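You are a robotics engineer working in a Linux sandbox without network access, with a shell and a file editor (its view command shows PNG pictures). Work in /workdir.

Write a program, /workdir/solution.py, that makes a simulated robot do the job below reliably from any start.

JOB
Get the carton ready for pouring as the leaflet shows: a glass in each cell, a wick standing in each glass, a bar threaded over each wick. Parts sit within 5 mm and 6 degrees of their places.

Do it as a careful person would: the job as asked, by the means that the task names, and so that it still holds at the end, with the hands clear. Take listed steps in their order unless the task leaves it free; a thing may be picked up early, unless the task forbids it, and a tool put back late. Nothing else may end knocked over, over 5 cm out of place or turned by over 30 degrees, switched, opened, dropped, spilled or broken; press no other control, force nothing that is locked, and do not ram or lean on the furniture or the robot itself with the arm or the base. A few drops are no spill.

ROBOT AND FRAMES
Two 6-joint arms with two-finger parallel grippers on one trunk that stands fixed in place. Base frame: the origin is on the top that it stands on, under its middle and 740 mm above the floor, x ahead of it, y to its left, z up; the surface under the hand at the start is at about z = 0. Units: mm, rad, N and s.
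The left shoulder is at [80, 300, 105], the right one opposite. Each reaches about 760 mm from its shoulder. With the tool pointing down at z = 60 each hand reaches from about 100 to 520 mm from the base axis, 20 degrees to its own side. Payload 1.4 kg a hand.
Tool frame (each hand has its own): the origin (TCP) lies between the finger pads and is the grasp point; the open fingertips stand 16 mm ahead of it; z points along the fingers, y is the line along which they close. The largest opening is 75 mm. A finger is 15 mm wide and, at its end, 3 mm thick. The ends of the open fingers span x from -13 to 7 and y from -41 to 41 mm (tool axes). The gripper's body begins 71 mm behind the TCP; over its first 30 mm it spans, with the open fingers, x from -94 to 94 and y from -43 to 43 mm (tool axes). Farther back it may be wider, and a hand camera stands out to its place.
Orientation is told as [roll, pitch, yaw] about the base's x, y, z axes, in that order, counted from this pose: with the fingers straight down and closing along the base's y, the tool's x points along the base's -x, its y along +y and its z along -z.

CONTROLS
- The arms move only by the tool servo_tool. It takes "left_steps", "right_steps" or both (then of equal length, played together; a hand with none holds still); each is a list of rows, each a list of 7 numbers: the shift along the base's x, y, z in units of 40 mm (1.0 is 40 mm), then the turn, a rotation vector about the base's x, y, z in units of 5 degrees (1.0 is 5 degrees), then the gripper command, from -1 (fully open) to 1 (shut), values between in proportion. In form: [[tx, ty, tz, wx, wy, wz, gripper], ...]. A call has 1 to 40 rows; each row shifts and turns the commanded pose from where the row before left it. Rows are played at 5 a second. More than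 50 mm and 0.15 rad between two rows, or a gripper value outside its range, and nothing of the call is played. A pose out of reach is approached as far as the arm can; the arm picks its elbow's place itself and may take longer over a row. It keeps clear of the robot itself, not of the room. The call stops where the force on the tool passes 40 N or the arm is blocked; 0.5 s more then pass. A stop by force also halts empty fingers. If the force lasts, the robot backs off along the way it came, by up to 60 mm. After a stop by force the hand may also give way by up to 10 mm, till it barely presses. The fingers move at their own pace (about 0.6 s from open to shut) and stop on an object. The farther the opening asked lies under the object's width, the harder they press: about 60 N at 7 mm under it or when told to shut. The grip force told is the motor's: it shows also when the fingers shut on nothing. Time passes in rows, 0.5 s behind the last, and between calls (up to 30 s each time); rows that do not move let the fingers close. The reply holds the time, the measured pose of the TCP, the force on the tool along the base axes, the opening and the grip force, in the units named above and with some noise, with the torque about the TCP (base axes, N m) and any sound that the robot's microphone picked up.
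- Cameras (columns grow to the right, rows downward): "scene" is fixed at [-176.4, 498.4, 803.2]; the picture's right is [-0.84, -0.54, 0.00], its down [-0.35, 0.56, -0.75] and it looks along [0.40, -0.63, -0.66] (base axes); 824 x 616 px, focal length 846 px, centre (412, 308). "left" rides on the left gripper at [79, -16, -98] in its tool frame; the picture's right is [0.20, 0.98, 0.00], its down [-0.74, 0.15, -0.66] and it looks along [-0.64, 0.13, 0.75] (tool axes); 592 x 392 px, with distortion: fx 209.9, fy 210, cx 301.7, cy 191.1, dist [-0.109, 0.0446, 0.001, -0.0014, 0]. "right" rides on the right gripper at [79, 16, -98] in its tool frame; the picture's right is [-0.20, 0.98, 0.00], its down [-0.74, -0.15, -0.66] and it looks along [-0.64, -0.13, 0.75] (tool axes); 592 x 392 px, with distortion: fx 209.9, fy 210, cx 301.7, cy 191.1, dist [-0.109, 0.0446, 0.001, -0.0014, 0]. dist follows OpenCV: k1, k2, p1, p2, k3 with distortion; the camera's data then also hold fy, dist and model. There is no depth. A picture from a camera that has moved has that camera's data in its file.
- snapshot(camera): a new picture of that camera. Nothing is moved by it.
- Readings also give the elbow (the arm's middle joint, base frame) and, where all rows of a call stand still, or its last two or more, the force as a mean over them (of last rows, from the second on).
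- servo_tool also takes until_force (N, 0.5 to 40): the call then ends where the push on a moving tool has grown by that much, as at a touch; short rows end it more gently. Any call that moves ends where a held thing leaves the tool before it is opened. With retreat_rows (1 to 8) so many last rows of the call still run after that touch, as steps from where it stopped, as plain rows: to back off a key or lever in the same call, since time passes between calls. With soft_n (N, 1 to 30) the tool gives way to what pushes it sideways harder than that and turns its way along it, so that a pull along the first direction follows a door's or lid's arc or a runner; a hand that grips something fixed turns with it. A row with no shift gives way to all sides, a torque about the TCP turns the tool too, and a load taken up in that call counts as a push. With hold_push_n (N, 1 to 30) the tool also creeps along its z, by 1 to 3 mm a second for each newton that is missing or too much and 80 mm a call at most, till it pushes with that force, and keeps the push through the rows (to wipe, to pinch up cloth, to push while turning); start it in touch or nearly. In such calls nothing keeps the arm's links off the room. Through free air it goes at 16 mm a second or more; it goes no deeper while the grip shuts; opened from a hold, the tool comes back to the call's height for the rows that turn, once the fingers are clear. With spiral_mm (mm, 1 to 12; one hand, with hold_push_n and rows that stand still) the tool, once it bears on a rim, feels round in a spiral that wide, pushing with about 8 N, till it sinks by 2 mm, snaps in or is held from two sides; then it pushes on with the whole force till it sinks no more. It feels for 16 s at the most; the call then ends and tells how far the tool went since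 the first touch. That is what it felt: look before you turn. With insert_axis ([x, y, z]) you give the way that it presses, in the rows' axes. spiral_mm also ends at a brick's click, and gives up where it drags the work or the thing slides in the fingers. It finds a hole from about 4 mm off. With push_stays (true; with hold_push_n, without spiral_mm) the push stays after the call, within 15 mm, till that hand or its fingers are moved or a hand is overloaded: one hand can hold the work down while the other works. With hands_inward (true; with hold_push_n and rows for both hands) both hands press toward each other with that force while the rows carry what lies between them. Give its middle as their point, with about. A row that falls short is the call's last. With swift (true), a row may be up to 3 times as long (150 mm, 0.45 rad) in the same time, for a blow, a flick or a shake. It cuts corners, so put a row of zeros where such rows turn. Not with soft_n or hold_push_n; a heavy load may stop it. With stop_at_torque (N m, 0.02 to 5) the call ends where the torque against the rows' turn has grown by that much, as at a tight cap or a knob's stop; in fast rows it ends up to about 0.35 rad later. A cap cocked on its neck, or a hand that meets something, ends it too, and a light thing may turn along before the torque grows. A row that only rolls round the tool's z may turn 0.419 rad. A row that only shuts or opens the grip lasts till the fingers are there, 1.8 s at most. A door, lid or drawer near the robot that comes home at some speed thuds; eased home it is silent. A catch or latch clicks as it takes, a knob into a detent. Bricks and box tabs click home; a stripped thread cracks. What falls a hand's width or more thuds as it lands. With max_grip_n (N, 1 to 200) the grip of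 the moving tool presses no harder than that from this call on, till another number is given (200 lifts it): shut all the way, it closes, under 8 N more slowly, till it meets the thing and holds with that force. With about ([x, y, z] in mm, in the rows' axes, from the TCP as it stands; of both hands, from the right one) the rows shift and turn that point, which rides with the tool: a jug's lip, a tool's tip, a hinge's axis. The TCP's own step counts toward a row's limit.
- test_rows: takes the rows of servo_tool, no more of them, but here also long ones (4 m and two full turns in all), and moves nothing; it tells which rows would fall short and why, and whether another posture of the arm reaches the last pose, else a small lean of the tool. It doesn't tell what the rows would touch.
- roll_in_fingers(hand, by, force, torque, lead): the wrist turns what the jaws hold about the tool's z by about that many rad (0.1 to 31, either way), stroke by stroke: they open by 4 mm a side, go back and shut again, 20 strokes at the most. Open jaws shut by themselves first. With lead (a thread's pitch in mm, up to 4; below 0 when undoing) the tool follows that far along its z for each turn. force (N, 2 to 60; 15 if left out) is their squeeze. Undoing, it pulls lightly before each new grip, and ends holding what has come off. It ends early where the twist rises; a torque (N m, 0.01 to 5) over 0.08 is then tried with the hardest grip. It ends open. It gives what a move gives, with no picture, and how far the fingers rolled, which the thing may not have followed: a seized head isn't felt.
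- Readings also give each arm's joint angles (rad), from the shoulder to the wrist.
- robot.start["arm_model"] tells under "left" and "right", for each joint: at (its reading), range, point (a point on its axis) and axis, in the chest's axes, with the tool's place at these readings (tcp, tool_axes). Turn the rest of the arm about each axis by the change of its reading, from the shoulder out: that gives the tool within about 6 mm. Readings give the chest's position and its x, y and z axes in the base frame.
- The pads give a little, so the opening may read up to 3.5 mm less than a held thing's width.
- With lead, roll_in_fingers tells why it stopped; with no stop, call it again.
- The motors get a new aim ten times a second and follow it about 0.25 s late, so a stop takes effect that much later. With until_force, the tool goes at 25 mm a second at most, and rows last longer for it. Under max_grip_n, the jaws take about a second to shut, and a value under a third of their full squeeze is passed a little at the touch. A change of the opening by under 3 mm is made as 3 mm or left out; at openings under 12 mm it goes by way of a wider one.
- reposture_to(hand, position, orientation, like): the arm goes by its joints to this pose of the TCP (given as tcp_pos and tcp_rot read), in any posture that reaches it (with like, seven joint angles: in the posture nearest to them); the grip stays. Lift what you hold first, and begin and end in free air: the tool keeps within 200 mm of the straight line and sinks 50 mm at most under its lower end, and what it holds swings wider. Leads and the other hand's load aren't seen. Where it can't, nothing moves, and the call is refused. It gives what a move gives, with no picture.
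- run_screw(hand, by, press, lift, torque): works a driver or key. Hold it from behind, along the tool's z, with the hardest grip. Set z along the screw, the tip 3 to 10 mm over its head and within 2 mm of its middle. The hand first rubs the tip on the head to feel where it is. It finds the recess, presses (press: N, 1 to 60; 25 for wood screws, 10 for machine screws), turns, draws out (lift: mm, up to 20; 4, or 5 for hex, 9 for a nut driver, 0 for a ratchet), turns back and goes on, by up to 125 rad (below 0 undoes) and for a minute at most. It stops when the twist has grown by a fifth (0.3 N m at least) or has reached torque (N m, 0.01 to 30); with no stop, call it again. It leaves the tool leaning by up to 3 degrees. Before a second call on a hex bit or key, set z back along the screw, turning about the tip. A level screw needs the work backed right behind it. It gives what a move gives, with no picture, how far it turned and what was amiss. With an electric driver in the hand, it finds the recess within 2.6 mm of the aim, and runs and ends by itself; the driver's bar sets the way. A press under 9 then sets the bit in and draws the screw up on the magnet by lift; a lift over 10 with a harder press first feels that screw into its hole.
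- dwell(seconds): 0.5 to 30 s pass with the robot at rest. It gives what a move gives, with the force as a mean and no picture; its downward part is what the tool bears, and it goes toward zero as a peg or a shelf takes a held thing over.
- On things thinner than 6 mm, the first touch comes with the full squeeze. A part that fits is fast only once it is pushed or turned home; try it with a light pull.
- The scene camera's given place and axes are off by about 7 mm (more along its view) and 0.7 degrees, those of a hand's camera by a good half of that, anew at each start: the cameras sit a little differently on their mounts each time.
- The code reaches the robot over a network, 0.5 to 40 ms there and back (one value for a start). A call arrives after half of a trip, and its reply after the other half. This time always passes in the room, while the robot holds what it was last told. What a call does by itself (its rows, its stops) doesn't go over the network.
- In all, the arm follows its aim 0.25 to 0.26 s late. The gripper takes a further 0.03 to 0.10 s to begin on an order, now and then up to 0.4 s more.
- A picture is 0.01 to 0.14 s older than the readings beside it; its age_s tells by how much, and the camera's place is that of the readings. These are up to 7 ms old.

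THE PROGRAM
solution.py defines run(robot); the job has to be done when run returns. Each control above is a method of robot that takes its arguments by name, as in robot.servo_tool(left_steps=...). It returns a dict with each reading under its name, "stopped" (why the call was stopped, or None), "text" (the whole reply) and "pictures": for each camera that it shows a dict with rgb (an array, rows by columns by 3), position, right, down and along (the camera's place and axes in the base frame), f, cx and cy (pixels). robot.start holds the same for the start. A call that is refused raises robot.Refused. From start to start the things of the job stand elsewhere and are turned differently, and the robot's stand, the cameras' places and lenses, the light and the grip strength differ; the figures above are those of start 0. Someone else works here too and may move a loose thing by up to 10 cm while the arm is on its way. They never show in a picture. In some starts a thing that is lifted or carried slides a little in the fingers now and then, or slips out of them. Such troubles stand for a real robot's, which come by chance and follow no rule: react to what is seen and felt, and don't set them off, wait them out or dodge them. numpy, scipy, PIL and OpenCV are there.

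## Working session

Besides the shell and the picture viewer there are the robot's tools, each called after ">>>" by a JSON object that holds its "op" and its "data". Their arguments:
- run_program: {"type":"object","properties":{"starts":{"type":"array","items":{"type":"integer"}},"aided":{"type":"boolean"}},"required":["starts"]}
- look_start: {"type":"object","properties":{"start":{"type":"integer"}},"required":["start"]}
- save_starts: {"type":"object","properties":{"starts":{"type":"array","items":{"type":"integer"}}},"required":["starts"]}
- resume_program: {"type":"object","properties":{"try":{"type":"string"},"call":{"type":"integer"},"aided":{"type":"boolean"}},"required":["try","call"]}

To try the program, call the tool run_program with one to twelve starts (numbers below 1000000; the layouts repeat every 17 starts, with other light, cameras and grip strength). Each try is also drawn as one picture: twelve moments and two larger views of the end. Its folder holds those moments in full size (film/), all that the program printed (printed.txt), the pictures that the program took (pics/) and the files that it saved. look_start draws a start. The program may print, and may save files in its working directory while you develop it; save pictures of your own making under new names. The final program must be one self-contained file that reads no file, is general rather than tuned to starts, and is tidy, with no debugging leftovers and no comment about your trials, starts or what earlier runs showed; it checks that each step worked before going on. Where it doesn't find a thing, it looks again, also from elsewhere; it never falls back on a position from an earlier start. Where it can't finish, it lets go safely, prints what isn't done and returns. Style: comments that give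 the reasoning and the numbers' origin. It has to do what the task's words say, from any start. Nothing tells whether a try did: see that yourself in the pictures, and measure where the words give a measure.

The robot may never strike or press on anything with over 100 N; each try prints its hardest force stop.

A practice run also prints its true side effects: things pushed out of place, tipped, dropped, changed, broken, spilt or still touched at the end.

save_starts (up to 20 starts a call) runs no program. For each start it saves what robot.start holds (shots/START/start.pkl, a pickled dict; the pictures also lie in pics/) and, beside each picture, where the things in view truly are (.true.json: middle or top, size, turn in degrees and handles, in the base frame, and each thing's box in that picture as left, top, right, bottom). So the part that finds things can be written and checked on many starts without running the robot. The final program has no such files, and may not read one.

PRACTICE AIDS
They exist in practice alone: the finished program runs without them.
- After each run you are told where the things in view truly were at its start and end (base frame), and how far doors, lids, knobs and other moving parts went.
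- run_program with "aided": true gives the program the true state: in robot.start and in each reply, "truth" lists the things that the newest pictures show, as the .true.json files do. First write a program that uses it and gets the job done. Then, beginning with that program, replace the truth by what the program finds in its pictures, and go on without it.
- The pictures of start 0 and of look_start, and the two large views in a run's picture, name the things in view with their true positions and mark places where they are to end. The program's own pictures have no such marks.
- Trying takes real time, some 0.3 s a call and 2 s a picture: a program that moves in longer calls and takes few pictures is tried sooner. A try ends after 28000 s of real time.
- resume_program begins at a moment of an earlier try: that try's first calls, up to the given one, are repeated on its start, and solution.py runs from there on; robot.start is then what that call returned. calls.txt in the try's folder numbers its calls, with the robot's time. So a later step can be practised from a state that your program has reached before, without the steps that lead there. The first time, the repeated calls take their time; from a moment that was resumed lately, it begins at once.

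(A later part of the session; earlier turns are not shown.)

```bash
cd /workdir; ls; wc -l src/*.py dev/*; cat src/10_base.py src/20_view.py
```

```text
__pycache__
dev
pics
runs
shots
solution.py
src
start0
   145 src/10_base.py
   228 src/20_view.py
   103 src/30_board.py
   445 src/40_arm.py
   299 src/50_parts.py
   186 src/60_room.py
   224 src/70_job.py
    15 dev/an1.py
    10 dev/an2.py
    33 dev/arm0.py
    30 dev/base0.py
    15 dev/build.sh
    34 dev/c1.py
    12 dev/c2.py
     5 dev/cache.py
    20 dev/cam.py
    16 dev/d2.py
    45 dev/dry.py
    28 dev/e1.py
    61 dev/e2.py
    29 dev/e3.py
    12 dev/f1.py
    26 dev/f2.py
    16 dev/g1.py
    16 dev/g2.py
    44 dev/g3.py
    29 dev/g4.py
    48 dev/kin.py
    16 dev/load.py
    24 dev/mkviews.py
    16 dev/mont.py
    11 dev/p1.py
    10 dev/p2.py
    45 dev/relog.py
    14 dev/t1.py
    11 dev/t2.py
    32 dev/t3.py
    44 dev/t4.py
    24 dev/t5.py
    46 dev/t6.py
    17 dev/t7.py
     9 dev/t8.py
    18 dev/t9.py
   111 dev/trk0.py
     3 dev/v1.py
    52 dev/wrap.py
  2677 total
"""Gets the carton ready for pouring: four glasses, then four wicks, then four bars.

The arms read several millimetres and degrees off, while a bar's hole clears its wick by only
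2 mm.  So the hand cameras do the measuring: every picture is located against the edges of the
work board and the carton, and these fixes keep an error model of each arm up to date.  Each part
is then measured where it lies, once more in the fingers, and again where it was put.

Lengths are in mm and angles in rad.  Places are told in the board's frame: the origin is on the
table under the board's middle, x points to the leaflet, y away from the rack of bars, z up.
"""

import itertools

import cv2
import numpy as np
from scipy.spatial.transform import Rotation

# ------------------------------------------------------------------------------------------------
# Geometry.  A frame is a 4 x 4 matrix; a step is a shift and a rotation vector in outer axes.
# All helpers also take stacks of them.
# ------------------------------------------------------------------------------------------------

X, Y, Z = np.eye(3)


class Trouble(Exception):
    """A step did not work out; the text tells why."""


def turn(vector):
    vector = np.asarray(vector, float)
    return Rotation.from_rotvec(vector.reshape(-1, 3)).as_matrix().reshape(vector.shape + (3,))


def turn_vector(matrix):
    return Rotation.from_matrix(matrix.reshape(-1, 3, 3)).as_rotvec().reshape(matrix.shape[:-1])


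def frame_of(rotation=np.eye(3), place=(0, 0, 0)):
    rotation, place = np.asarray(rotation, float), np.asarray(place, float)
    frame = np.zeros(np.broadcast_shapes(rotation.shape[:-2], place.shape[:-1]) + (4, 4))
    frame[..., :3, :3], frame[..., :3, 3], frame[..., 3, 3] = rotation, place, 1
    return frame


def axes_frame(axes, place):
    """The frame with these three rounded axes, made square again."""
    return frame_of(turn(turn_vector(np.array(axes, float).T)), place)


def spun(angle, place=(0, 0, 0)):
    return frame_of(turn(np.multiply.outer(angle, Z)), place)


def shifted(frame, shift):
    return frame_of(frame[..., :3, :3], frame[..., :3, 3] + shift)


def stepped(frame, step):
    return frame_of(turn(step[..., 3:]) @ frame[..., :3, :3], frame[..., :3, 3] + step[..., :3])


def step_between(start, end):
    spin = turn_vector(end[..., :3, :3] @ np.swapaxes(start[..., :3, :3], -1, -2))
    return np.concatenate([end[..., :3, 3] - start[..., :3, 3], spin], -1)


def carried(frame, points):
    """Points given in a frame, told in the outer one."""
    return points @ np.swapaxes(frame[..., :3, :3], -1, -2) + frame[..., None, :3, 3]


def inverse(frame):
    return np.linalg.inv(frame)


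def length(vectors):
    return np.linalg.norm(vectors, axis=-1)


def unit(vectors):
    return vectors / (length(vectors)[..., None] + 1e-12)


def grid(*ranges):
    return np.stack(np.meshgrid(*ranges, indexing="ij"), -1).reshape(-1, len(ranges)).astype(float)


def ring(radius, z, count):
    angle = np.arange(count) * 2 * np.pi / count
    return np.stack([radius * np.cos(angle), radius * np.sin(angle), z + 0 * angle], -1)


def tilt_of(frame):
    return np.arccos(np.clip(frame[..., 2, 2], -1, 1))


def heading_of(frame):
    return np.arctan2(frame[..., 1, 0], frame[..., 0, 0])


class Solid:
    """A box with these half sizes, or a cone (half height, lower and upper radius) along z.

    A cone with a wall thickness is a tube.
    """

    def __init__(self, frame, size, cone=False, wall=np.inf):
        self.frame, self.size, self.cone, self.wall = frame, np.array(size, float), cone, wall

    @classmethod
    def between(cls, low, high):
        return cls(frame_of(place=np.add(low, high) / 2), np.subtract(high, low) / 2)

    def distance(self, points):
        local = (points - self.frame[:3, 3]) @ self.frame[:3, :3]
        if self.cone:
            half, lower, upper = self.size
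            outside = np.hypot(local[..., 0], local[..., 1]) - np.interp(local[..., 2], [-half, half], [lower, upper])
            beyond = np.stack([np.maximum(outside, -outside - self.wall), np.abs(local[..., 2]) - half], -1)
        else:
            beyond = np.abs(local) - self.size
        return length(np.maximum(beyond, 0)) + np.minimum(beyond.max(-1), 0)

    def hides(self, eye, points):
        """Which of the points lie behind this solid (a cone counts as a cylinder)."""
        start = (eye - self.frame[:3, 3]) @ self.frame[:3, :3]
        ray = (points - eye) @ self.frame[:3, :3] + 1e-9
        if self.cone:
            half, radius = self.size[0], self.size[1:].max()
            flat = (ray[..., :2] ** 2).sum(-1)
            middle = -(ray[..., :2] @ start[:2]) / flat
            spread = np.sqrt(np.maximum(middle ** 2 - (start[:2] @ start[:2] - radius ** 2) / flat, 0))
            one = np.stack([middle - spread, (-half - start[2]) / ray[..., 2]], -1)
            other = np.stack([middle + spread, (half - start[2]) / ray[..., 2]], -1)
        else:
            one, other = (-self.size - start) / ray, (self.size - start) / ray
        enters, leaves = np.minimum(one, other).max(-1), np.maximum(one, other).min(-1)
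        hidden = (enters < leaves) & (enters < 0.997) & (leaves > 0)
        if np.isfinite(self.wall):
            # One can look into a tube by its end.
            hidden &= (one[..., 0] > enters - 1e-9) | (other[..., 0] < np.minimum(leaves + 1e-9, 1))
        return hidden


# ------------------------------------------------------------------------------------------------
# Pictures, and fitting known outlines to them
# ------------------------------------------------------------------------------------------------

class Edges:
    """Points on edges, with the edge's direction and the side on which the channel is higher.

    In the channel "colour" any change counts.  With ridge, the points lie on a thin line that is
    higher than both of its sides.
    """

    def __init__(self, points, along, high, channel="warm", ridge=False):
        self.points = np.asarray(points, float)
        self.along = np.broadcast_to(along, self.points.shape)
        self.high = np.broadcast_to(high, self.points.shape)
        self.channel, self.ridge = channel, ridge

    @classmethod
    def line(cls, start, end, high, spacing, trim=2.5, **kind):
        start, end = np.array(start, float), np.array(end, float)
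        span = length(end - start)
        places = np.linspace(trim, span - trim, max(2, int(span / spacing)))
        return cls(start + np.outer(places, unit(end - start)), unit(end - start), high, **kind)

    @classmethod
    def loop(cls, corners, inward, spacing, **kind):
        """A level polygon, given anticlockwise; inward is 1 if its inside is higher, else -1."""
        corners = np.array(corners, float)
        return cls.join([cls.line(a, b, inward * np.cross(Z, unit(b - a)), spacing, **kind)
                         for a, b in zip(corners, np.roll(corners, -1, 0))])

    @classmethod
    def join(cls, parts):
        return cls(*(np.concatenate([getattr(part, name) for part in parts])
                     for name in ("points", "along", "high")), parts[0].channel, parts[0].ridge)

    def placed(self, frame):
        rotation = frame[:3, :3].T
        return Edges(carried(frame, self.points), self.along @ rotation, self.high @ rotation,
                     self.channel, self.ridge)

    def only(self, keep):
        return Edges(self.points[keep], self.along[keep], self.high[keep], self.channel, self.ridge)


def rectangle(x0, x1, y0, y1, z):
    return [(x0, y0, z), (x1, y0, z), (x1, y1, z), (x0, y1, z)]


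class View:
    """One picture with its camera's frame; `covered` marks the pixels of the camera's own hand."""

    def __init__(self, picture, frame):
        self.rgb = np.asarray(picture["rgb"])
        self.focal = np.array([picture["f"], picture.get("fy", picture["f"])])
        self.centre = np.array([picture["cx"], picture["cy"]])
        self.distortion = np.asarray(picture.get("dist", np.zeros(5)), float)
        self.frame = frame
        self.covered = np.zeros(self.rgb.shape[:2], np.uint8)
        self.channels = {}

    @property
    def eye(self):
        return self.frame[:3, 3]

    def pixels(self, local):
        """Where points given in the camera's own axes appear; those behind it land far outside."""
        depth = np.maximum(local[..., 2], 1e-3)
        x, y = np.clip(local[..., 0] / depth, -4, 4), np.clip(local[..., 1] / depth, -4, 4)
        x = np.where(local[..., 2] < 10, 4, x)
        k1, k2, p1, p2, k3 = self.distortion
        r2 = x * x + y * y
        gain = 1 + r2 * (k1 + r2 * (k2 + r2 * k3))
        bent = [x * gain + 2 * p1 * x * y + p2 * (r2 + 2 * x * x),
                y * gain + p1 * (r2 + 2 * y * y) + 2 * p2 * x * y]
        return np.stack(bent, -1) * self.focal + self.centre

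    def project(self, points):
        return self.pixels((points - self.eye) @ self.frame[:3, :3])

    def sample(self, image, pixels):
        """Bilinear samples of an image, or of the channel with that name."""
        image = self.channels[image] if isinstance(image, str) else image
        count = pixels.size // 2
        # cv2.remap wants a map of under 32767 columns and rows.
        flat = np.zeros((count // 1024 + 1, 1024, 2), np.float32)
        flat.reshape(-1, 2)[:count] = pixels.reshape(-1, 2)
        values = cv2.remap(image, flat, None, cv2.INTER_LINEAR, borderMode=cv2.BORDER_REPLICATE)
        return values.reshape((-1,) + image.shape[2:])[:count].reshape(pixels.shape[:-1] + image.shape[2:])

    def shows(self, pixels, margin=3):
        height, width = self.covered.shape
        inside = ((pixels >= margin) & (pixels <= [width - 1 - margin, height - 1 - margin])).all(-1)
        return inside & (self.sample(self.covered, pixels) == 0)

    def cover(self, points, margin):
        """Marks the convex outline of these points, widened by so many pixels, as hidden."""
        pixels = np.clip(self.project(points), -2000, 2000)
        outline = cv2.convexHull(np.round(pixels).astype(np.int32))
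        cv2.fillConvexPoly(self.covered, outline, 1)
        if margin:
            cv2.polylines(self.covered, [outline], True, 1, 2 * margin)

    def balance(self, grey):
        """Makes the channels, with colours told as multiples of the board's dark grey.

        That takes out exposure and colour cast.  Edges are sought in linear light (gamma 2.2),
        in which the lens's blur does not shift them.
        """
        red, green, blue = np.moveaxis(self.rgb / np.asarray(grey, np.float32), -1, 0).astype(np.float32)
        total = red + green + blue + 0.3
        wood, teal = (cv2.GaussianBlur(1.5 * excess / total, (0, 0), 0.8) for excess in (red - blue, green - red))

        def thin(image, size):
            return cv2.morphologyEx(image, cv2.MORPH_TOPHAT, np.ones((size, size), np.uint8))

        def likeness(image, low, high, blur):
            return cv2.GaussianBlur(np.clip((image - low) / (high - low), 0, 1), (0, 0), blur)

        self.channels = {
            "warm": (red ** 2.2 - blue ** 2.2) / 2.2,
            "light": ((red + green + blue) / 3) ** 2.2 / 2.2,
            "colour": np.dstack([red, green, blue]) ** 2.2 / 2.2,
            "grey": (red + green + blue) / 3,
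            "blue": blue,
            "pale": blue ** 2.2 / 2.2,
            "wood": wood,
            # From 0 to 1, how much a pixel looks like each thing.  Glass reads 0.1 to 0.2 in teal and
            # its rim 0.3 to 0.8 over its sides in blue; a wick reads 1 over its sides; a bar reads 2
            # to 2.5 in green, the table 1.5; paper reads 2.5 in blue.
            "glass": likeness(teal, 0.02, 0.08, 1),
            "rim": likeness(thin(blue, 5), 0.12, 0.4, 1) * likeness(teal, -0.04, 0.02, 1),
            "wick": likeness(cv2.dilate(thin(np.minimum(red, 2 * blue - red), 9), None), 0.3, 0.7, 0.7),
            "bar": likeness(np.minimum(green, 12 * wood), 1.4, 2, 1),
            "paper": likeness(blue, 1.4, 2, 1),
        }

    def measure(self, edges, reach, solids=()):
        """Seeks each visible edge point up to `reach` pixels to either side.

        Returns the points, how many pixels the edge moves per mm that they move, how many pixels
        off it was found, and a weight from 0 (no edge there) to 1.
        """
        pixels = self.project(edges.points)
        seen = self.shows(pixels, 4)
        for solid in solids:
            seen &= ~solid.hides(self.eye, edges.points)
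        edges, pixels = edges.only(seen), pixels[seen]
        slope = (self.project(edges.points[:, None] + 0.1 * np.eye(3)) - pixels[:, None]) / 0.1
        along = unit(np.einsum("ni,nij->nj", edges.along, slope))
        across = along[:, ::-1] * [-1, 1]
        across *= np.where(np.einsum("ni,nij,nj->n", edges.high, slope, across) < 0, -1, 1)[:, None]
        offsets = np.arange(-reach - 2, reach + 2.01, 0.5)
        spots = (pixels[:, None, None] + offsets[:, None, None] * across[:, None, None]
                 + np.array([-1.2, 0, 1.2])[:, None] * along[:, None, None])
        profile = self.sample(edges.channel, spots).mean(2)
        if edges.ridge:
            response = profile[:, 4:-4] - (profile[:, :-8] + profile[:, 8:]) / 2
        else:
            response = profile[:, 6:-2] - profile[:, 2:-6]
        rising = np.ones(response.shape[:2])
        if response.ndim == 3:
            rising, response = np.sign(response.sum(2)), length(response) / np.sqrt(3)
        offsets = offsets[4:-4]
        best = np.argmax(response * (1 - 0.3 * (offsets / reach) ** 2), 1)
        inner = np.clip(best, 1, len(offsets) - 2)
        before, peak, after = (response[np.arange(len(best)), inner + k] for k in (-1, 0, 1))
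        vertex = 0.5 * (before - after) / np.minimum(before - 2 * peak + after, -1e-6)
        # A bright side blooms by about 0.2 px.  The grain makes steps of up to 0.06.
        found = offsets[inner] + 0.5 * np.clip(vertex, -1, 1) + (0 if edges.ridge else 0.2 * rising[np.arange(len(best)), best])
        weight = np.clip((peak - 0.06) / 0.2, 0, 1) * (best == inner)
        return edges.points, np.einsum("nij,nj->ni", slope, across), found, weight


# Neighbouring edge points err alike (bevels, shading), so each counts as 0.6 px off, about three
# times their scatter.
EDGE_ERROR = 0.6


class Fit:
    """The frame that brings outlines and pictures together, kept near an expected frame.

    `observe(frame, reach)` gives a list of View.measure results; `spread` is the covariance of
    the step from the expected frame.  With camera, the frame is the viewer's and the edges stand
    still.  `share` is the part of the visible outline that was found in its place.
    """

    def __init__(self, observe, expected, spread, reaches, start=None, camera=False):
        self.frame = expected if start is None else start
        prior = np.linalg.inv(spread)
        for reach in reaches:
            points, slope, found, strength = map(np.concatenate, zip(*observe(self.frame, reach)))
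            effect = np.hstack([slope, np.cross(points - self.frame[:3, 3], slope)]) * (-1 if camera else 1)
            pull = prior @ step_between(self.frame, expected)
            step = np.zeros(6)
            for scale in np.maximum(reach / np.array([1, 1.7, 3, 5]), 0.6):
                weight = strength / (1 + ((found - effect @ step) / scale) ** 2) ** 2 / EDGE_ERROR ** 2
                self.information = effect.T @ (weight[:, None] * effect)
                step = np.linalg.solve(self.information + prior, effect.T @ (weight * found) + pull)
            self.frame = stepped(self.frame, step)
        rest = found - effect @ step
        self.count = int(((np.abs(rest) < 1) & (strength > 0.2)).sum())
        self.share = self.count / max(len(rest), 1)
        self.spread = np.linalg.inv(self.information + prior)
        # What the pictures say by themselves; the weak extra term keeps unseen directions still.
        self.scatter = np.linalg.inv(self.information + np.diag([1e-3] * 3 + [10] * 3))
        self.unbiased = stepped(self.frame, self.scatter @ effect.T @ (weight * rest))


def spread_of(shift, spin, rotation=np.eye(3)):
    """The covariance of a step with these standard deviations along and about the given axes."""
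    both = np.kron(np.eye(2), rotation)
    deviations = np.concatenate([np.broadcast_to(shift, 3), np.broadcast_to(spin, 3)])
    return both @ np.diag(deviations ** 2.0) @ both.T


def climb(score, spread, rounds=6, count=300):
    """The step that scores best, by drawing steps and narrowing in on the best tenth of them."""
    chance = np.random.default_rng(0)
    prior, middle = np.linalg.inv(spread), np.zeros(len(spread))
    for _ in range(rounds):
        steps = chance.multivariate_normal(middle, spread, count, method="cholesky")
        merit = score(steps) - 0.5 * np.einsum("ni,ij,nj->n", steps, prior, steps)
        best = steps[np.argsort(-merit)[:count // 10]]
        middle, spread = best.mean(0), np.cov(best.T) + 0.15 * spread
    return middle
```

```bash
cd /workdir; cat src/30_board.py src/40_arm.py
```

```text
# ------------------------------------------------------------------------------------------------
# The work board and what is fixed on it.  Sizes were measured in the hand cameras' pictures;
# outlines are those of the flat top faces, which bevels make up to 0.8 mm smaller.
# ------------------------------------------------------------------------------------------------

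BOARD_TOP = 13.0
MAT = np.array([155.1, 375.5])              # half sizes of the grey face; a 5 mm wooden rim follows
CELLS = [-93.0, -31.0, 31.0, 93.0]          # y of the 51 mm cells' middles
CELL_FLOOR = 16.0
CARTON_TOP = 46.0
RAIL_TOP = 25.0

TABLE = Solid.between((-900, -1200, -50), (900, 1200, 0))
BOARD = Solid.between((-160, -380, -50), (160, 380, BOARD_TOP))
CARTON = Solid.between((-29.2, -122.1, 0), (29.2, 122.1, CARTON_TOP - 0.5))
STOPS = [Solid.between((-40, -87, 0), (40, 87, 20)), Solid.between((-22, -135, 0), (22, 135, 26.5))]
RAILS = [Solid.between((-114, y - 3.2, 0), (114, y + 3.2, RAIL_TOP - 0.8)) for y in (-325.2, -265.2)]

BOLD_EDGES = Edges.join([Edges.loop(rectangle(-MAT[0], MAT[0], -MAT[1], MAT[1], BOARD_TOP), -1, 6),
                         Edges.loop(rectangle(-29.22, 29.22, -122.15, 122.15, CARTON_TOP), 1, 4)])
ALL_EDGES = Edges.join(
    [BOLD_EDGES]
    + [Edges.loop(rectangle(-25.8, 25.8, max(y - 26.35, -118.8), min(y + 26.35, 118.8), 45.8), -1, 5)
       for y in CELLS]
    + [Edges.loop(rectangle(-114.2, 114.2, y - 3.2, y + 3.2, 24.5), 1, 5) for y in (-325.2, -265.2)]
    + [Edges.line((40.1 * s, -85, 20.4), (40.1 * s, 85, 20.4), -s * X, 5) for s in (-1, 1)]
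    + [Edges.line((-22, 135 * s, 26.85), (22, 135 * s, 26.85), -s * Y, 4) for s in (-1, 1)])


def wood_pattern():
    """Points just inside and outside the board's and the carton's outline: 1 on wood, -1 on grey."""
    loops = [(rectangle(-149, 149, -369, 369, BOARD_TOP), 14, -1), (rectangle(-163, 163, -383, 383, 8), 14, 1),
             (rectangle(-22, 22, -116, 116, 44), 6, 1), (rectangle(-52, 52, -146, 146, 20), 8, -1),
             (rectangle(-100, 100, -325, -265, RAIL_TOP), 12, 1), (rectangle(-100, 100, 265, 325, RAIL_TOP), 12, -1)]
    points = [Edges.loop(corners, 1, spacing).points for corners, spacing, _ in loops]
    return np.concatenate(points), np.concatenate([np.full(len(p), loop[2]) for p, loop in zip(points, loops)])


PATTERN, PATTERN_SIGN = wood_pattern()


def board_grey(view):
    """The colour of the board's grey face in this view, or None if too little of it shows."""
    pixels = view.project(grid(np.linspace(-140, 140, 30), np.linspace(-360, 360, 70), [BOARD_TOP]))
    colours = view.sample(cv2.blur(view.rgb, (5, 5)), pixels[view.shows(pixels)]).astype(float)
    neutral = np.abs(colours[:, :2] - colours[:, 2:]).max(1, initial=0) < 0.1 * colours.sum(1)
    colours = colours[neutral & (colours.sum(1) > 90) & (colours.sum(1) < 400)]
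    return np.median(colours, 0) if len(colours) > 40 else None


def pattern_score(view, frames, blur):
    """How well the pattern of wood and grey fits if the camera had each of these frames."""
    # Wood reads 0.3 to 0.45 in its channel, the grey face 0.
    wood = cv2.GaussianBlur(np.clip(view.channels["wood"] / 0.28, 0, 1) - 0.5, (0, 0), blur)
    pixels = view.pixels(carried(inverse(frames), PATTERN))
    return (view.sample(wood, pixels) * view.shows(pixels)) @ PATTERN_SIGN


def locate_camera(view, spread, solids):
    """Fits the view's camera frame to the board's edges; `spread` tells how far off it may be."""
    expected = view.frame

    def observe(frame, reach):
        view.frame = frame
        # The closely spaced edges would be mistaken for each other in a wide search.
        return [view.measure(BOLD_EDGES if reach > 3 else ALL_EDGES, reach, [CARTON] + solids)]

    start, reaches = None, (4, 3, 2, 2)
    doubt = view.focal[0] * np.sqrt(np.trace(spread[:3, :3]) / view.eye[2] ** 2 + np.trace(spread[3:, 3:]))
    if doubt > 4:
        start = stepped(expected, climb(lambda steps: pattern_score(view, stepped(expected, steps), 2) / 2, spread))
        reaches = (8, 5) + reaches
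    fit = Fit(observe, expected, spread, reaches, start, camera=True)
    fit.good = fit.count >= 40 and fit.share > 0.55
    view.frame = fit.frame if fit.good else expected
    return fit


def find_board(picture):
    """The scene camera's view, located on the board, and the robot's base in the board's frame."""
    given = axes_frame([picture[name] for name in ("right", "down", "along")], picture["position"])
    view = View(picture, given)
    view.balance((70, 70, 70))
    # The board lies somewhere before the robot, with the rack on its right-hand side.
    places = grid(np.arange(200, 520, 14), np.arange(-400, 260, 14), np.radians(np.arange(-40, 41, 4)))
    boards = spun(places[:, 2], places * [1, 1, 0])
    scores = np.concatenate([pattern_score(view, inverse(part) @ given, 3) for part in np.array_split(boards, 20)])
    view.frame = inverse(boards[np.argmax(scores)]) @ given
    grey = board_grey(view)
    if grey is None:
        raise Trouble("the scene camera does not show the work board")
    view.balance(grey)
    # The board's doubt (12 mm, 2 degrees) swings the camera round it; its own is 7 mm, 0.7 degrees.
    swing = np.eye(6)
    swing[:3, 3:] = np.cross(np.eye(3), view.eye).T
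    spread = swing @ spread_of((12, 12, 1), (0.002, 0.002, 0.035)) @ swing.T + spread_of(10, 0.012)
    locate_camera(view, spread, [])
    board = given @ inverse(view.frame)
    # The board lies flat, so its middle is slid along the line of sight on to the table.
    sight = board[:3, 3] - given[:3, 3]
    return view, inverse(spun(heading_of(board), board[:3, 3] - sight * board[2, 3] / sight[2]))


# ------------------------------------------------------------------------------------------------
# The arms
# ------------------------------------------------------------------------------------------------

JOINTS = [0, 1, 3, 4, 5, 6]                 # the third of the seven readings is no joint
WIDEST = 75.0
TOOL_DOWN = np.diag([-1.0, 1.0, -1.0])

# A finger is a triangular plate, triangulated from its own camera at several openings.  By the
# tool's z: the x of its back edge, and its thickness at its front edge, which is at x = 7.2.
FINGER_Z = [-60, -49, -37, -22.5, -14, -4.5, 4, 10, 15.7]
FINGER_BACK = [-85, -70, -56, -40, -32, -23.3, -15.3, -10, -5]
FINGER_THICKNESS = [25, 20.4, 15.5, 9.6, 6.6, 4.7, 3.3, 2.5, 2]
FINGER_FRONT = 7.2


def finger_points(gap, side, spacing=7.0, top=-60):
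    points = []
    for z in np.arange(FINGER_Z[-1], top - 1, -spacing):
        back, thickness = np.interp(z, FINGER_Z, FINGER_BACK), np.interp(z, FINGER_Z, FINGER_THICKNESS)
        across = np.linspace(back, FINGER_FRONT, 2 + int((FINGER_FRONT - back) / (2 * spacing)))
        points.append(grid(across, side * (gap / 2 + np.array([0, thickness])), [z]))
    return np.concatenate(points)


def finger_edges(gap):
    """The fingers' outline as their camera sees it: front outer edge, back inner edge and tip."""
    parts = []
    for side in (-1, 1):
        z = np.arange(-46, 11, 2.0)
        outer = np.stack([FINGER_FRONT + 0 * z, side * (gap / 2 + np.interp(z, FINGER_Z, FINGER_THICKNESS)), z], 1)
        z = np.arange(-15, 11, 1.2)
        inner = np.stack([np.interp(z, FINGER_Z, FINGER_BACK), side * (gap / 2 + np.interp(z, [-17, 4], [1.4, 0.4])), z], 1)
        tip = grid([5.2], side * (gap / 2 + np.linspace(0.9, 1.3, 6)), [15.2])
        parts += [Edges(outer, np.gradient(outer, axis=0), side * Y, "light"),
                  Edges(inner, np.gradient(inner, axis=0), -side * Y, "light"), Edges(tip, Y, X + Z, "light")]
    return Edges.join(parts)


# The error model of an arm: (name, expected values, standard deviations), as found by fitting it
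# to some hundred located pictures.
#   base     step of the whole arm, on top of the scene camera's idea of it
#   zero     offsets of the joints' readings
#   mount    step of the camera on the hand, in tool axes
#   sag      give of the joints per N m of weight
#   lean     play of the joints that the weight takes up
#   play     play of the joints that a change of direction takes up
ERRORS = [("base", [0, 0, -1, 0, -0.014, 0], [22, 18, 4, 0.006, 0.007, 0.025]),
          ("zero", [0] * 6, [0.01, 0.008, 0.02, 0.05, 0.025, 0.03]),
          ("mount", [0] * 6, [3.5, 3.5, 3.5, 0.006, 0.006, 0.006]),
          ("sag", [0, 0.0008, 0.001, 0.009, 0.01, 0], [1e-5, 0.0004, 0.002, 0.004, 0.004, 1e-5]),
          ("lean", [0, 0, 0, 0.004, 0.001, 0], [1e-5, 0.001, 1e-5, 0.005, 0.002, 1e-5]),
          ("play", [0.0027, 0.001, 0.001, 0.0013, 0.0023, 0.005], [0.001, 0.0007, 0.001, 0.001, 0.0015, 0.005])]
EXPECTED_ERRORS = np.concatenate([row[1] for row in ERRORS])
ERROR_DEVIATIONS = np.concatenate([row[2] for row in ERRORS])
# What that model leaves unexplained in each joint.
JOINT_SCATTER = np.array([1.0, 0.7, 0.7, 1.0, 1.5, 2.5]) * 1e-3
# Rough masses (kg) of the links from the upper arm on; the fitted sag sets their scale.
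LINK_MASSES = np.array([0.7, 1.0, 0.5, 0.4, 0.7])
# How far the command must lead each joint before it slides, and how far off it then comes to rest.
FRICTION = np.array([5.5, 16, 13, 11.5, 9, 9]) * 1e-3
LANDING_SCATTER = 2.5e-3


class Linkage:
    """Where an arm's tool truly is at given joint readings, learnt from located pictures."""

    def __init__(self, start, side, base):
        model = start["arm_model"][side]
        chest = frame_of(place=start["chest position"])
        self.zero_at = np.array(model["at"])[JOINTS]
        self.limits = np.array(model["range"])[JOINTS].T
        self.points = carried(chest, np.array(model["point"])[JOINTS])
        self.axes = unit(np.array(model["axis"])[JOINTS])
        self.tool = chest @ axes_frame(model["tool_axes"], model["tcp"])
        picture = start["pictures"][side]
        camera = axes_frame([picture[name] for name in ("right", "down", "along")], picture["position"])
        self.given_mount = inverse(self.tool) @ camera
        self.given_base = base
        self.errors = EXPECTED_ERRORS.copy()
        self.doubt = np.diag(ERROR_DEVIATIONS ** 2)
        self.fixes = []
        self.mount_fix = None

    @property
    def base(self):
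        """The robot's base in the board's frame, as this arm has it."""
        foot = frame_of(place=self.points[0])
        return self.given_base @ stepped(foot, self.errors[:6]) @ inverse(foot)

    @property
    def mount(self):
        return stepped(self.given_mount, self.errors[12:18])

    @property
    def play(self):
        return np.maximum(self.errors[30:], 1e-3)

    def chain(self, joints, base=np.eye(4)):
        """The tool's frame, and a point and the axis of each joint, for a faultless arm."""
        angles = joints - self.zero_at
        rotations = turn(angles[..., None] * self.axes)
        links = frame_of(rotations, self.points - np.einsum("...jab,jb->...ja", rotations, self.points))
        frame, points, axes = np.broadcast_to(base, angles.shape[:-1] + (4, 4)), [], []
        for j in range(6):
            points.append(frame[..., :3, :3] @ self.points[j] + frame[..., :3, 3])
            axes.append(frame[..., :3, :3] @ self.axes[j])
            frame = frame @ links[..., j, :, :]
        return frame @ self.tool, np.stack(points, -2), np.stack(axes, -2)

    def joint_terms(self, joints, slack):
        """What sag, lean and play are multiplied with; slack is -1 to 1, by the way last turned."""
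        tool, points, axes = self.chain(joints)
        hand = carried(tool, np.array([[-40.0, 0, -85]]))
        centres = np.concatenate([(points[..., 1:5, :] + points[..., 2:, :]) / 2, hand], -2)
        # Joint j bears the links from its own on.
        weights = np.triu(np.ones((6, 5)), -1) * LINK_MASSES * 9.81e-3
        lever = weights @ centres - weights.sum(1)[:, None] * points
        torque = (np.cross(lever, -Z) * axes).sum(-1)
        return torque, np.tanh(torque / 0.03), -slack + 0 * torque

    def true_chain(self, joints, slack=0):
        zero, sag, lean, play = self.errors[6:12], *self.errors[18:].reshape(3, 6)
        torque, side, lag = self.joint_terms(joints, slack)
        return self.chain(joints + zero + sag * torque + lean * side + play * lag, self.base)

    @staticmethod
    def effects(points, axes, place):
        """The step at `place` per rad of each joint, as columns."""
        return np.swapaxes(np.concatenate([np.cross(axes, place[..., None, :] - points), axes], -1), -1, -2)

    def camera(self, joints, slack):
        """The camera's frame, its step per unit of each error, and the covariance of the rest."""
        tool, points, axes = self.true_chain(joints, slack)
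        frame = tool @ self.mount
        effects = self.effects(points, axes, frame[..., :3, 3])
        whole = np.zeros(effects.shape)
        whole[..., :3, :3] = whole[..., 3:, 3:] = self.given_base[:3, :3]
        lever = frame[..., None, :3, 3] - points[..., :1, :]
        whole[..., :3, 3:] = np.swapaxes(np.cross(self.given_base[:3, :3].T, lever), -1, -2)
        mount = np.zeros(effects.shape)
        mount[..., :3, :3] = mount[..., 3:, 3:] = tool[..., :3, :3]
        terms = [effects * term[..., None, :] for term in self.joint_terms(joints, slack)]
        rest = (effects * JOINT_SCATTER ** 2) @ np.swapaxes(effects, -1, -2) + spread_of(0.25, 0.0007)
        return frame, np.concatenate([whole, effects, mount] + terms, -1), rest

    def learn(self):
        """Fits the error model to all fixes; one that disagrees with the rest loses its weight."""
        if not self.fixes:
            return
        joints, slack, seen, information = map(np.array, zip(*self.fixes))
        for _ in range(3):
            frames, effects, rest = self.camera(joints, slack)
            weights = information - information @ np.linalg.solve(information + np.linalg.inv(rest), information)
            misses = step_between(frames, seen)
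            squares = np.einsum("ni,nij,nj->n", misses, weights, misses)
            weights /= 1 + squares[:, None, None] / (3 * max(np.median(squares), 6))
            normal = np.diag(ERROR_DEVIATIONS ** -2) + np.einsum("nia,nib->ab", effects, weights @ effects)
            pull = ((EXPECTED_ERRORS - self.errors) / ERROR_DEVIATIONS ** 2
                    + np.einsum("nia,nij,nj->a", effects, weights, misses))
            if self.mount_fix:
                mount, weight = self.mount_fix
                normal[12:18, 12:18] += weight
                pull[12:18] += weight @ step_between(self.mount, mount)
            self.doubt = np.linalg.inv(normal)
            self.errors = self.errors + self.doubt @ pull

    def solve(self, frames, seed=None):
        """Joint readings that bring the tool to these frames, and how far (rad) they stay from the
        joints' ends; that is negative where a frame is out of reach."""
        if seed is None:
            # Elbow up, hand down, and the arm turned toward the frame.
            way = (inverse(self.base) @ frames)[..., :3, 3] - self.points[0]
            seed = np.zeros(frames.shape[:-2] + (6,)) + [0, 0.3, 1.6, 0.9, np.pi / 2, 0]
            seed[..., 0] = np.arctan2(way[..., 1], way[..., 0]) * np.sign(self.axes[0, 2])
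        joints = seed + np.zeros(frames.shape[:-2] + (6,))
        scale = np.array([1, 1, 1, 200, 200, 200])     # a rad weighs as much as 200 mm
        for _ in range(20):
            tool, points, axes = self.true_chain(joints)
            miss = step_between(tool, frames) * scale
            if np.abs(miss).max() < 0.02:
                break
            effects = self.effects(points, axes, tool[..., :3, 3]) * scale[:, None]
            back = np.swapaxes(effects, -1, -2)
            step = np.linalg.solve(back @ effects + 100 * np.eye(6), back @ miss[..., None])[..., 0]
            step /= np.maximum(np.abs(step).max(-1, keepdims=True) / 0.5, 1)
            joints = np.clip(joints + step, *self.limits)
        # An elbow under 0.5 rad is all but stretched: the reach then hangs on the model's errors.
        low = np.maximum(self.limits[0], [-9, -9, 0.5, -9, -9, -9])
        room = np.minimum(joints - low, self.limits[1] - joints).min(-1)
        return joints, np.where(length(miss) < 0.5, room, -1.0)


class Arm:
    """One arm with its gripper and camera: its state, and moves that allow for its friction."""

    def __init__(self, robot, side, base):
        self.robot, self.side = robot, side
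        self.linkage = Linkage(robot.start, side, base)
        self.joints, self.slack = self.linkage.zero_at.copy(), np.zeros(6)
        self.read(robot.start)
        self.aim = self.linkage.chain(self.joints)[0]       # the pose last commanded
        self.lead = np.array([-FRICTION, FRICTION])         # for turning down, and up
        self.grip = -1.0
        self.held = None                                    # the part in the fingers,
        self.hold = None                                    # and its frame in the tool's
        self.grey = (70, 70, 70)
        self.last_fix = None
        self.lens = View(robot.start["pictures"][side], np.eye(4))
        self.cover_hand(self.lens, WIDEST)

    def read(self, reply):
        """Takes the joints from a reply; they are rounded to 0.1 degrees, the TCP is finer."""
        joints = np.array(reply[self.side + "_joint angles"])[JOINTS]
        told = frame_of(Rotation.from_euler("xyz", reply[self.side + "_tcp_rot"]).as_matrix() @ TOOL_DOWN,
                        reply[self.side + "_tcp_pos"])
        tool, points, axes = self.linkage.chain(joints)
        weight = 6e-4 / np.array([0.1] * 3 + [8e-4] * 3)
        effects = self.linkage.effects(points, axes, tool[:3, 3]) * weight[:, None]
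        joints += np.linalg.solve(effects.T @ effects + np.eye(6), effects.T @ (step_between(tool, told) * weight))
        self.slack = np.clip(self.slack + (joints - self.joints) / self.linkage.play, -1, 1)
        self.joints, self.gap = joints, reply[self.side + "_finger_gap"]

    def correction(self, place):
        """What the last picture showed beyond the error model; it holds near where it was taken."""
        if self.last_fix is None:
            return np.eye(4)
        modelled, seen = self.last_fix
        trust = np.exp(-(length(place - modelled[:3, 3]) / 120) ** 2)
        return stepped(modelled, trust * step_between(modelled, seen)) @ inverse(modelled)

    @property
    def tool(self):
        frame = self.linkage.true_chain(self.joints, self.slack)[0]
        return self.correction(frame[:3, 3]) @ frame

    def solve(self, frames):
        """Like Linkage.solve, for frames near the present one."""
        place = frames.reshape(-1, 4, 4)[-1, :3, 3]
        return self.linkage.solve(inverse(self.correction(place)) @ frames, self.joints)

    def play_rows(self, commands, **options):
        """Plays these joint commands, one a row; rows too long for the controller are split."""
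        rows = []
        for frame in self.linkage.chain(np.array(commands))[0]:
            step = step_between(self.aim, frame)
            parts = int(max(length(step[:3]) / 48, length(step[3:]) / 0.145)) + 1
            row = np.concatenate([step[:3] / 40, np.degrees(step[3:]) / 5]) / parts
            rows += [row.tolist() + [self.grip]] * parts
            self.aim = frame
        for first in range(0, len(rows), 40):
            reply = self.robot.servo_tool(**{self.side + "_steps": rows[first:first + 40]}, **options)
            self.read(reply)
            if reply["stopped"]:
                self.aim = self.linkage.chain(self.joints)[0]
                raise Trouble(f"the {self.side} arm stopped: {reply['stopped']}")

    def follow(self, path, pace):
        """Goes through these joint readings at about `pace` mm a row.

        A joint sticks until its command leads it by its friction.  So each joint that has to turn
        gets that lead at once, and loses it again at the end, so that it does not creep on.
        """
        knots = np.vstack([self.joints, path])
        tools = self.linkage.chain(knots)[0]
        spans = np.maximum(length(np.diff(tools[:, :3, 3], axis=0)), 250 * np.abs(np.diff(knots, axis=0)).max(1))
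        marks = np.concatenate([[0], np.cumsum(spans + 1e-6)])
        # Half speed in the first and last row eases the start and the stop.
        speeds = np.ones(int(marks[-1] / pace) + 2)
        speeds[[0, -1]] = 0.5
        times = np.concatenate([[0], np.cumsum(speeds)]) / speeds.sum() * marks[-1]
        wanted = np.stack([np.interp(times, marks, column) for column in knots.T], 1)
        ways = np.sign(np.diff(wanted, axis=0)) * (np.ptp(wanted, axis=0) > 1e-3)
        ways = np.vstack([ways[:1], ways, ways[-1:], 0 * ways[-1:]])
        wanted = np.vstack([wanted, wanted[-1], wanted[-1]])
        self.play_rows(wanted + self.lead.mean(0) + ways * np.diff(self.lead, axis=0) / 2)
        # The friction changes with the posture; what each joint fell short tells how.
        for j in np.flatnonzero(ways[-2]):
            self.lead[int(ways[-2, j] > 0), j] += 0.3 * np.clip(wanted[-1, j] - self.joints[j], -0.012, 0.012)

    def glide(self, goal, pace=6):
        """Moves the tool to a frame near by, along a straight line."""
        start = self.tool
        step = step_between(start, goal)
        shares = np.linspace(0, 1, 2 + int(length(step[:3]) / 10))[1:]
        path, room = self.solve(stepped(start, np.outer(shares, step)))
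        if room.min() < 0:
            raise Trouble(f"the {self.side} arm cannot reach there")
        self.follow(path, pace)

    def settle(self, goal, limits, point=np.zeros(3), tries=8):
        """Brings a point of the tool to where it is in the goal frame; tells if that worked.

        The limits are the misses allowed: level, in height, and in angle.  Every joint that
        moves comes to rest a little off, so each try turns only those that help more than that.
        """
        scale = 1 / np.repeat(limits, [2, 1, 3])
        for attempt in range(tries + 1):
            tool, (_, points, axes) = self.tool, self.linkage.true_chain(self.joints, self.slack)
            at = tool @ frame_of(place=point)
            miss = step_between(at, goal @ frame_of(place=point)) * scale
            close = max(length(miss[:2]), abs(miss[2]), length(miss[3:])) < 1
            if close or attempt == tries:
                return close
            effects = self.linkage.effects(points, axes, at[:3, 3]) * scale[:, None]
            choices = []
            for moving in list(itertools.product((False, True), repeat=6))[1:]:
                chosen, step = effects[:, list(moving)], np.zeros(6)
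                step[list(moving)] = np.linalg.lstsq(chosen, miss, rcond=None)[0]
                cost = length(miss - effects @ step) ** 2 + (chosen ** 2).sum() * (0.5 * LANDING_SCATTER) ** 2
                choices.append((cost, step))
            step = min(choices, key=lambda choice: choice[0])[1]
            # A joint that reverses has to cross its play before the link follows.
            step += (np.sign(step) - self.slack) * self.linkage.play * (step != 0)
            self.follow([self.joints + step], 4)

    def lower(self, height, point):
        """Brings a point of the tool to this height by the shoulder alone.

        The other joints stay stuck, and near the shoulder's height its arc is all but plumb, so
        this is the truest way down that the arm has.
        """
        place, (_, points, axes) = carried(self.tool, point[None])[0], self.linkage.true_chain(self.joints)
        rise = self.linkage.effects(points, axes, place)[2, 1]
        self.follow([self.joints + np.eye(6)[1] * (height - place[2]) / rise], 3)

    def open_to(self, gap):
        grip = 1 - 2 * gap / WIDEST
        if grip != self.grip:
            self.grip = grip
            self.play_rows([self.joints + self.lead.mean(0)] * 3)

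    def shut(self, force):
        self.grip = 1.0
        self.play_rows([self.joints + self.lead.mean(0)] * 3, max_grip_n=force)

    def body(self, joints, gap):
        """Balls (centres and radii) that enclose the hand, wrist and forearm at these readings."""
        tool, points, _ = self.linkage.true_chain(joints)
        camera = self.linkage.mount[:3, 3]
        fingers = np.concatenate([finger_points(gap, side) for side in (-1, 1)])
        # The slide under the fingers is 100 x 125 mm when open; the camera is a 20 mm cube on a rod.
        slide = grid(np.linspace(-82, -4, 5), np.linspace(-1, 1, 6) * max(38, gap / 2 + 14), [-70, -90])
        rod = np.linspace(camera + [6, 0, -7], [-15, 0, -135], 6)
        motor = grid([-44], [0], [-120, -150, -180])
        forearm = points[..., 3:4, :] + np.linspace(0, 1, 6)[:, None] * (points[..., 2:3, :] - points[..., 3:4, :])
        centres = [carried(tool, np.concatenate([fingers, slide, rod, motor])), points[..., 4:5, :], forearm]
        # All but the fingers are padded by 4 mm.
        radii = np.repeat([0, 17, 22, 13, 40, 42, 46], [len(fingers), len(slide), 1, 5, 3, 1, 6])
        return np.concatenate(centres, -2), radii

    @property
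    def shoulder(self):
        return self.linkage.true_chain(self.joints)[1][1]

    @property
    def column(self):
        """The arm's foot with the shoulder on it."""
        return Solid(self.linkage.base @ frame_of(place=self.linkage.points[0] * [1, 1, 0] + 75 * Z), (75, 52, 52), True)

    @property
    def solids(self):
        """The whole arm, roughly, for the other one to keep clear of."""
        tool, points, _ = self.linkage.true_chain(self.joints)
        links = [Solid(frame_of(turn(np.arccos(unit(b - a)[2]) * unit(np.cross(Z, b - a))), (a + b) / 2),
                       (length(b - a) / 2 + 50, 60, 60), True) for a, b in (points[1:3], points[2:4])]
        return [self.column, Solid(tool @ frame_of(place=(0, 0, -92)), (95, 66, 108))] + links

    def raised(self, tools, height, pivots):
        """These frames lifted and tipped as the shoulder alone would, but with the pivots going straight up.

        The wrist cannot bend enough to point straight down above z = 125; this way it need not.
        """
        way = (pivots - self.shoulder) * [1, 1, 0]
        height = np.asarray(height, float)[..., None]
        tipped = turn(np.cross(way, Z) * height / length(way)[..., None] ** 2)
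        return frame_of(tipped, pivots + height * Z) @ frame_of(place=-pivots) @ tools

    def snapshot(self):
        """A new view from this hand, at the frame that the error model expects."""
        picture = self.robot.snapshot(camera=self.side)["pictures"][self.side]
        view = View(picture, self.linkage.camera(self.joints, self.slack)[0])
        view.joints, view.slack, view.gap = self.joints.copy(), self.slack.copy(), self.gap
        return view

    def cover_hand(self, view, gap):
        tool = view.frame @ inverse(self.linkage.mount)
        view.covered[:] = 0
        # Until the fingers have been seen, the camera's 4 mm doubt shifts them by up to 14 px.
        margin = 2 if self.linkage.mount_fix else 14
        for side in (-1, 1):
            for top, bottom in ((-15, 16), (-60, -12)):
                points = finger_points(gap, side, 3.0, top)
                view.cover(carried(tool, points[points[:, 2] < bottom]), margin)
        view.cover(carried(tool, grid([-94, 4], [-66, 66], [-57, -100])), margin)

    def locate(self, view, solids):
        """Locates one of this hand's views on the board, and learns from it; tells if it could."""
        linkage = self.linkage
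        view.frame, effects, rest = linkage.camera(view.joints, view.slack)
        self.cover_hand(view, view.gap)
        grey = board_grey(view)
        self.grey = self.grey if grey is None else grey
        view.balance(self.grey)
        fit = view.fit = locate_camera(view, effects @ linkage.doubt @ effects.T + 2 * rest, solids)
        if fit.good:
            linkage.fixes.append((view.joints, view.slack, fit.unbiased, fit.information))
            linkage.learn()
        view.tool = view.frame @ inverse(linkage.mount)
        self.last_fix = (linkage.true_chain(view.joints, view.slack)[0], view.tool) if fit.good else None
        return fit.good

    def find_fingers(self, views):
        """Measures the camera's place on the hand by the open fingers' outline in these views.

        The fingers are dark and stand still in the picture, so the brightest that each pixel ever
        was shows them against a light ground.
        """
        linkage, view = self.linkage, views[-1]
        kept = view.frame, view.covered, view.channels
        grey = np.max([each.channels["grey"] for each in views], 0)
        view.channels, view.covered = {"light": np.minimum(grey, 1.8) ** 2.2 / 2.2}, 0 * view.covered
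        edges = finger_edges(view.gap)
        dark = cv2.GaussianBlur(np.clip(1.4 - grey, -0.3, 0.3), (0, 0), 1.5)
        spread = np.diag(ERROR_DEVIATIONS[12:18] ** 2)

        def score(steps):
            mounts = inverse(stepped(linkage.given_mount, steps))
            inside, outside = (view.sample(dark, view.pixels(carried(mounts, edges.points + k * unit(edges.high))))
                               for k in (-1.5, 1.5))
            return (inside - outside).sum(1)

        def observe(frame, reach):
            view.frame = frame
            return [view.measure(edges, reach)]

        start = stepped(linkage.given_mount, climb(score, spread))
        fit = Fit(observe, linkage.given_mount, spread, (4, 3, 2, 2), start, camera=True)
        view.frame, view.covered, view.channels = kept
        self.finger_fit = fit
        if fit.share > 0.7:
            linkage.mount_fix = (fit.unbiased, fit.information)
        return fit.share > 0.7
```

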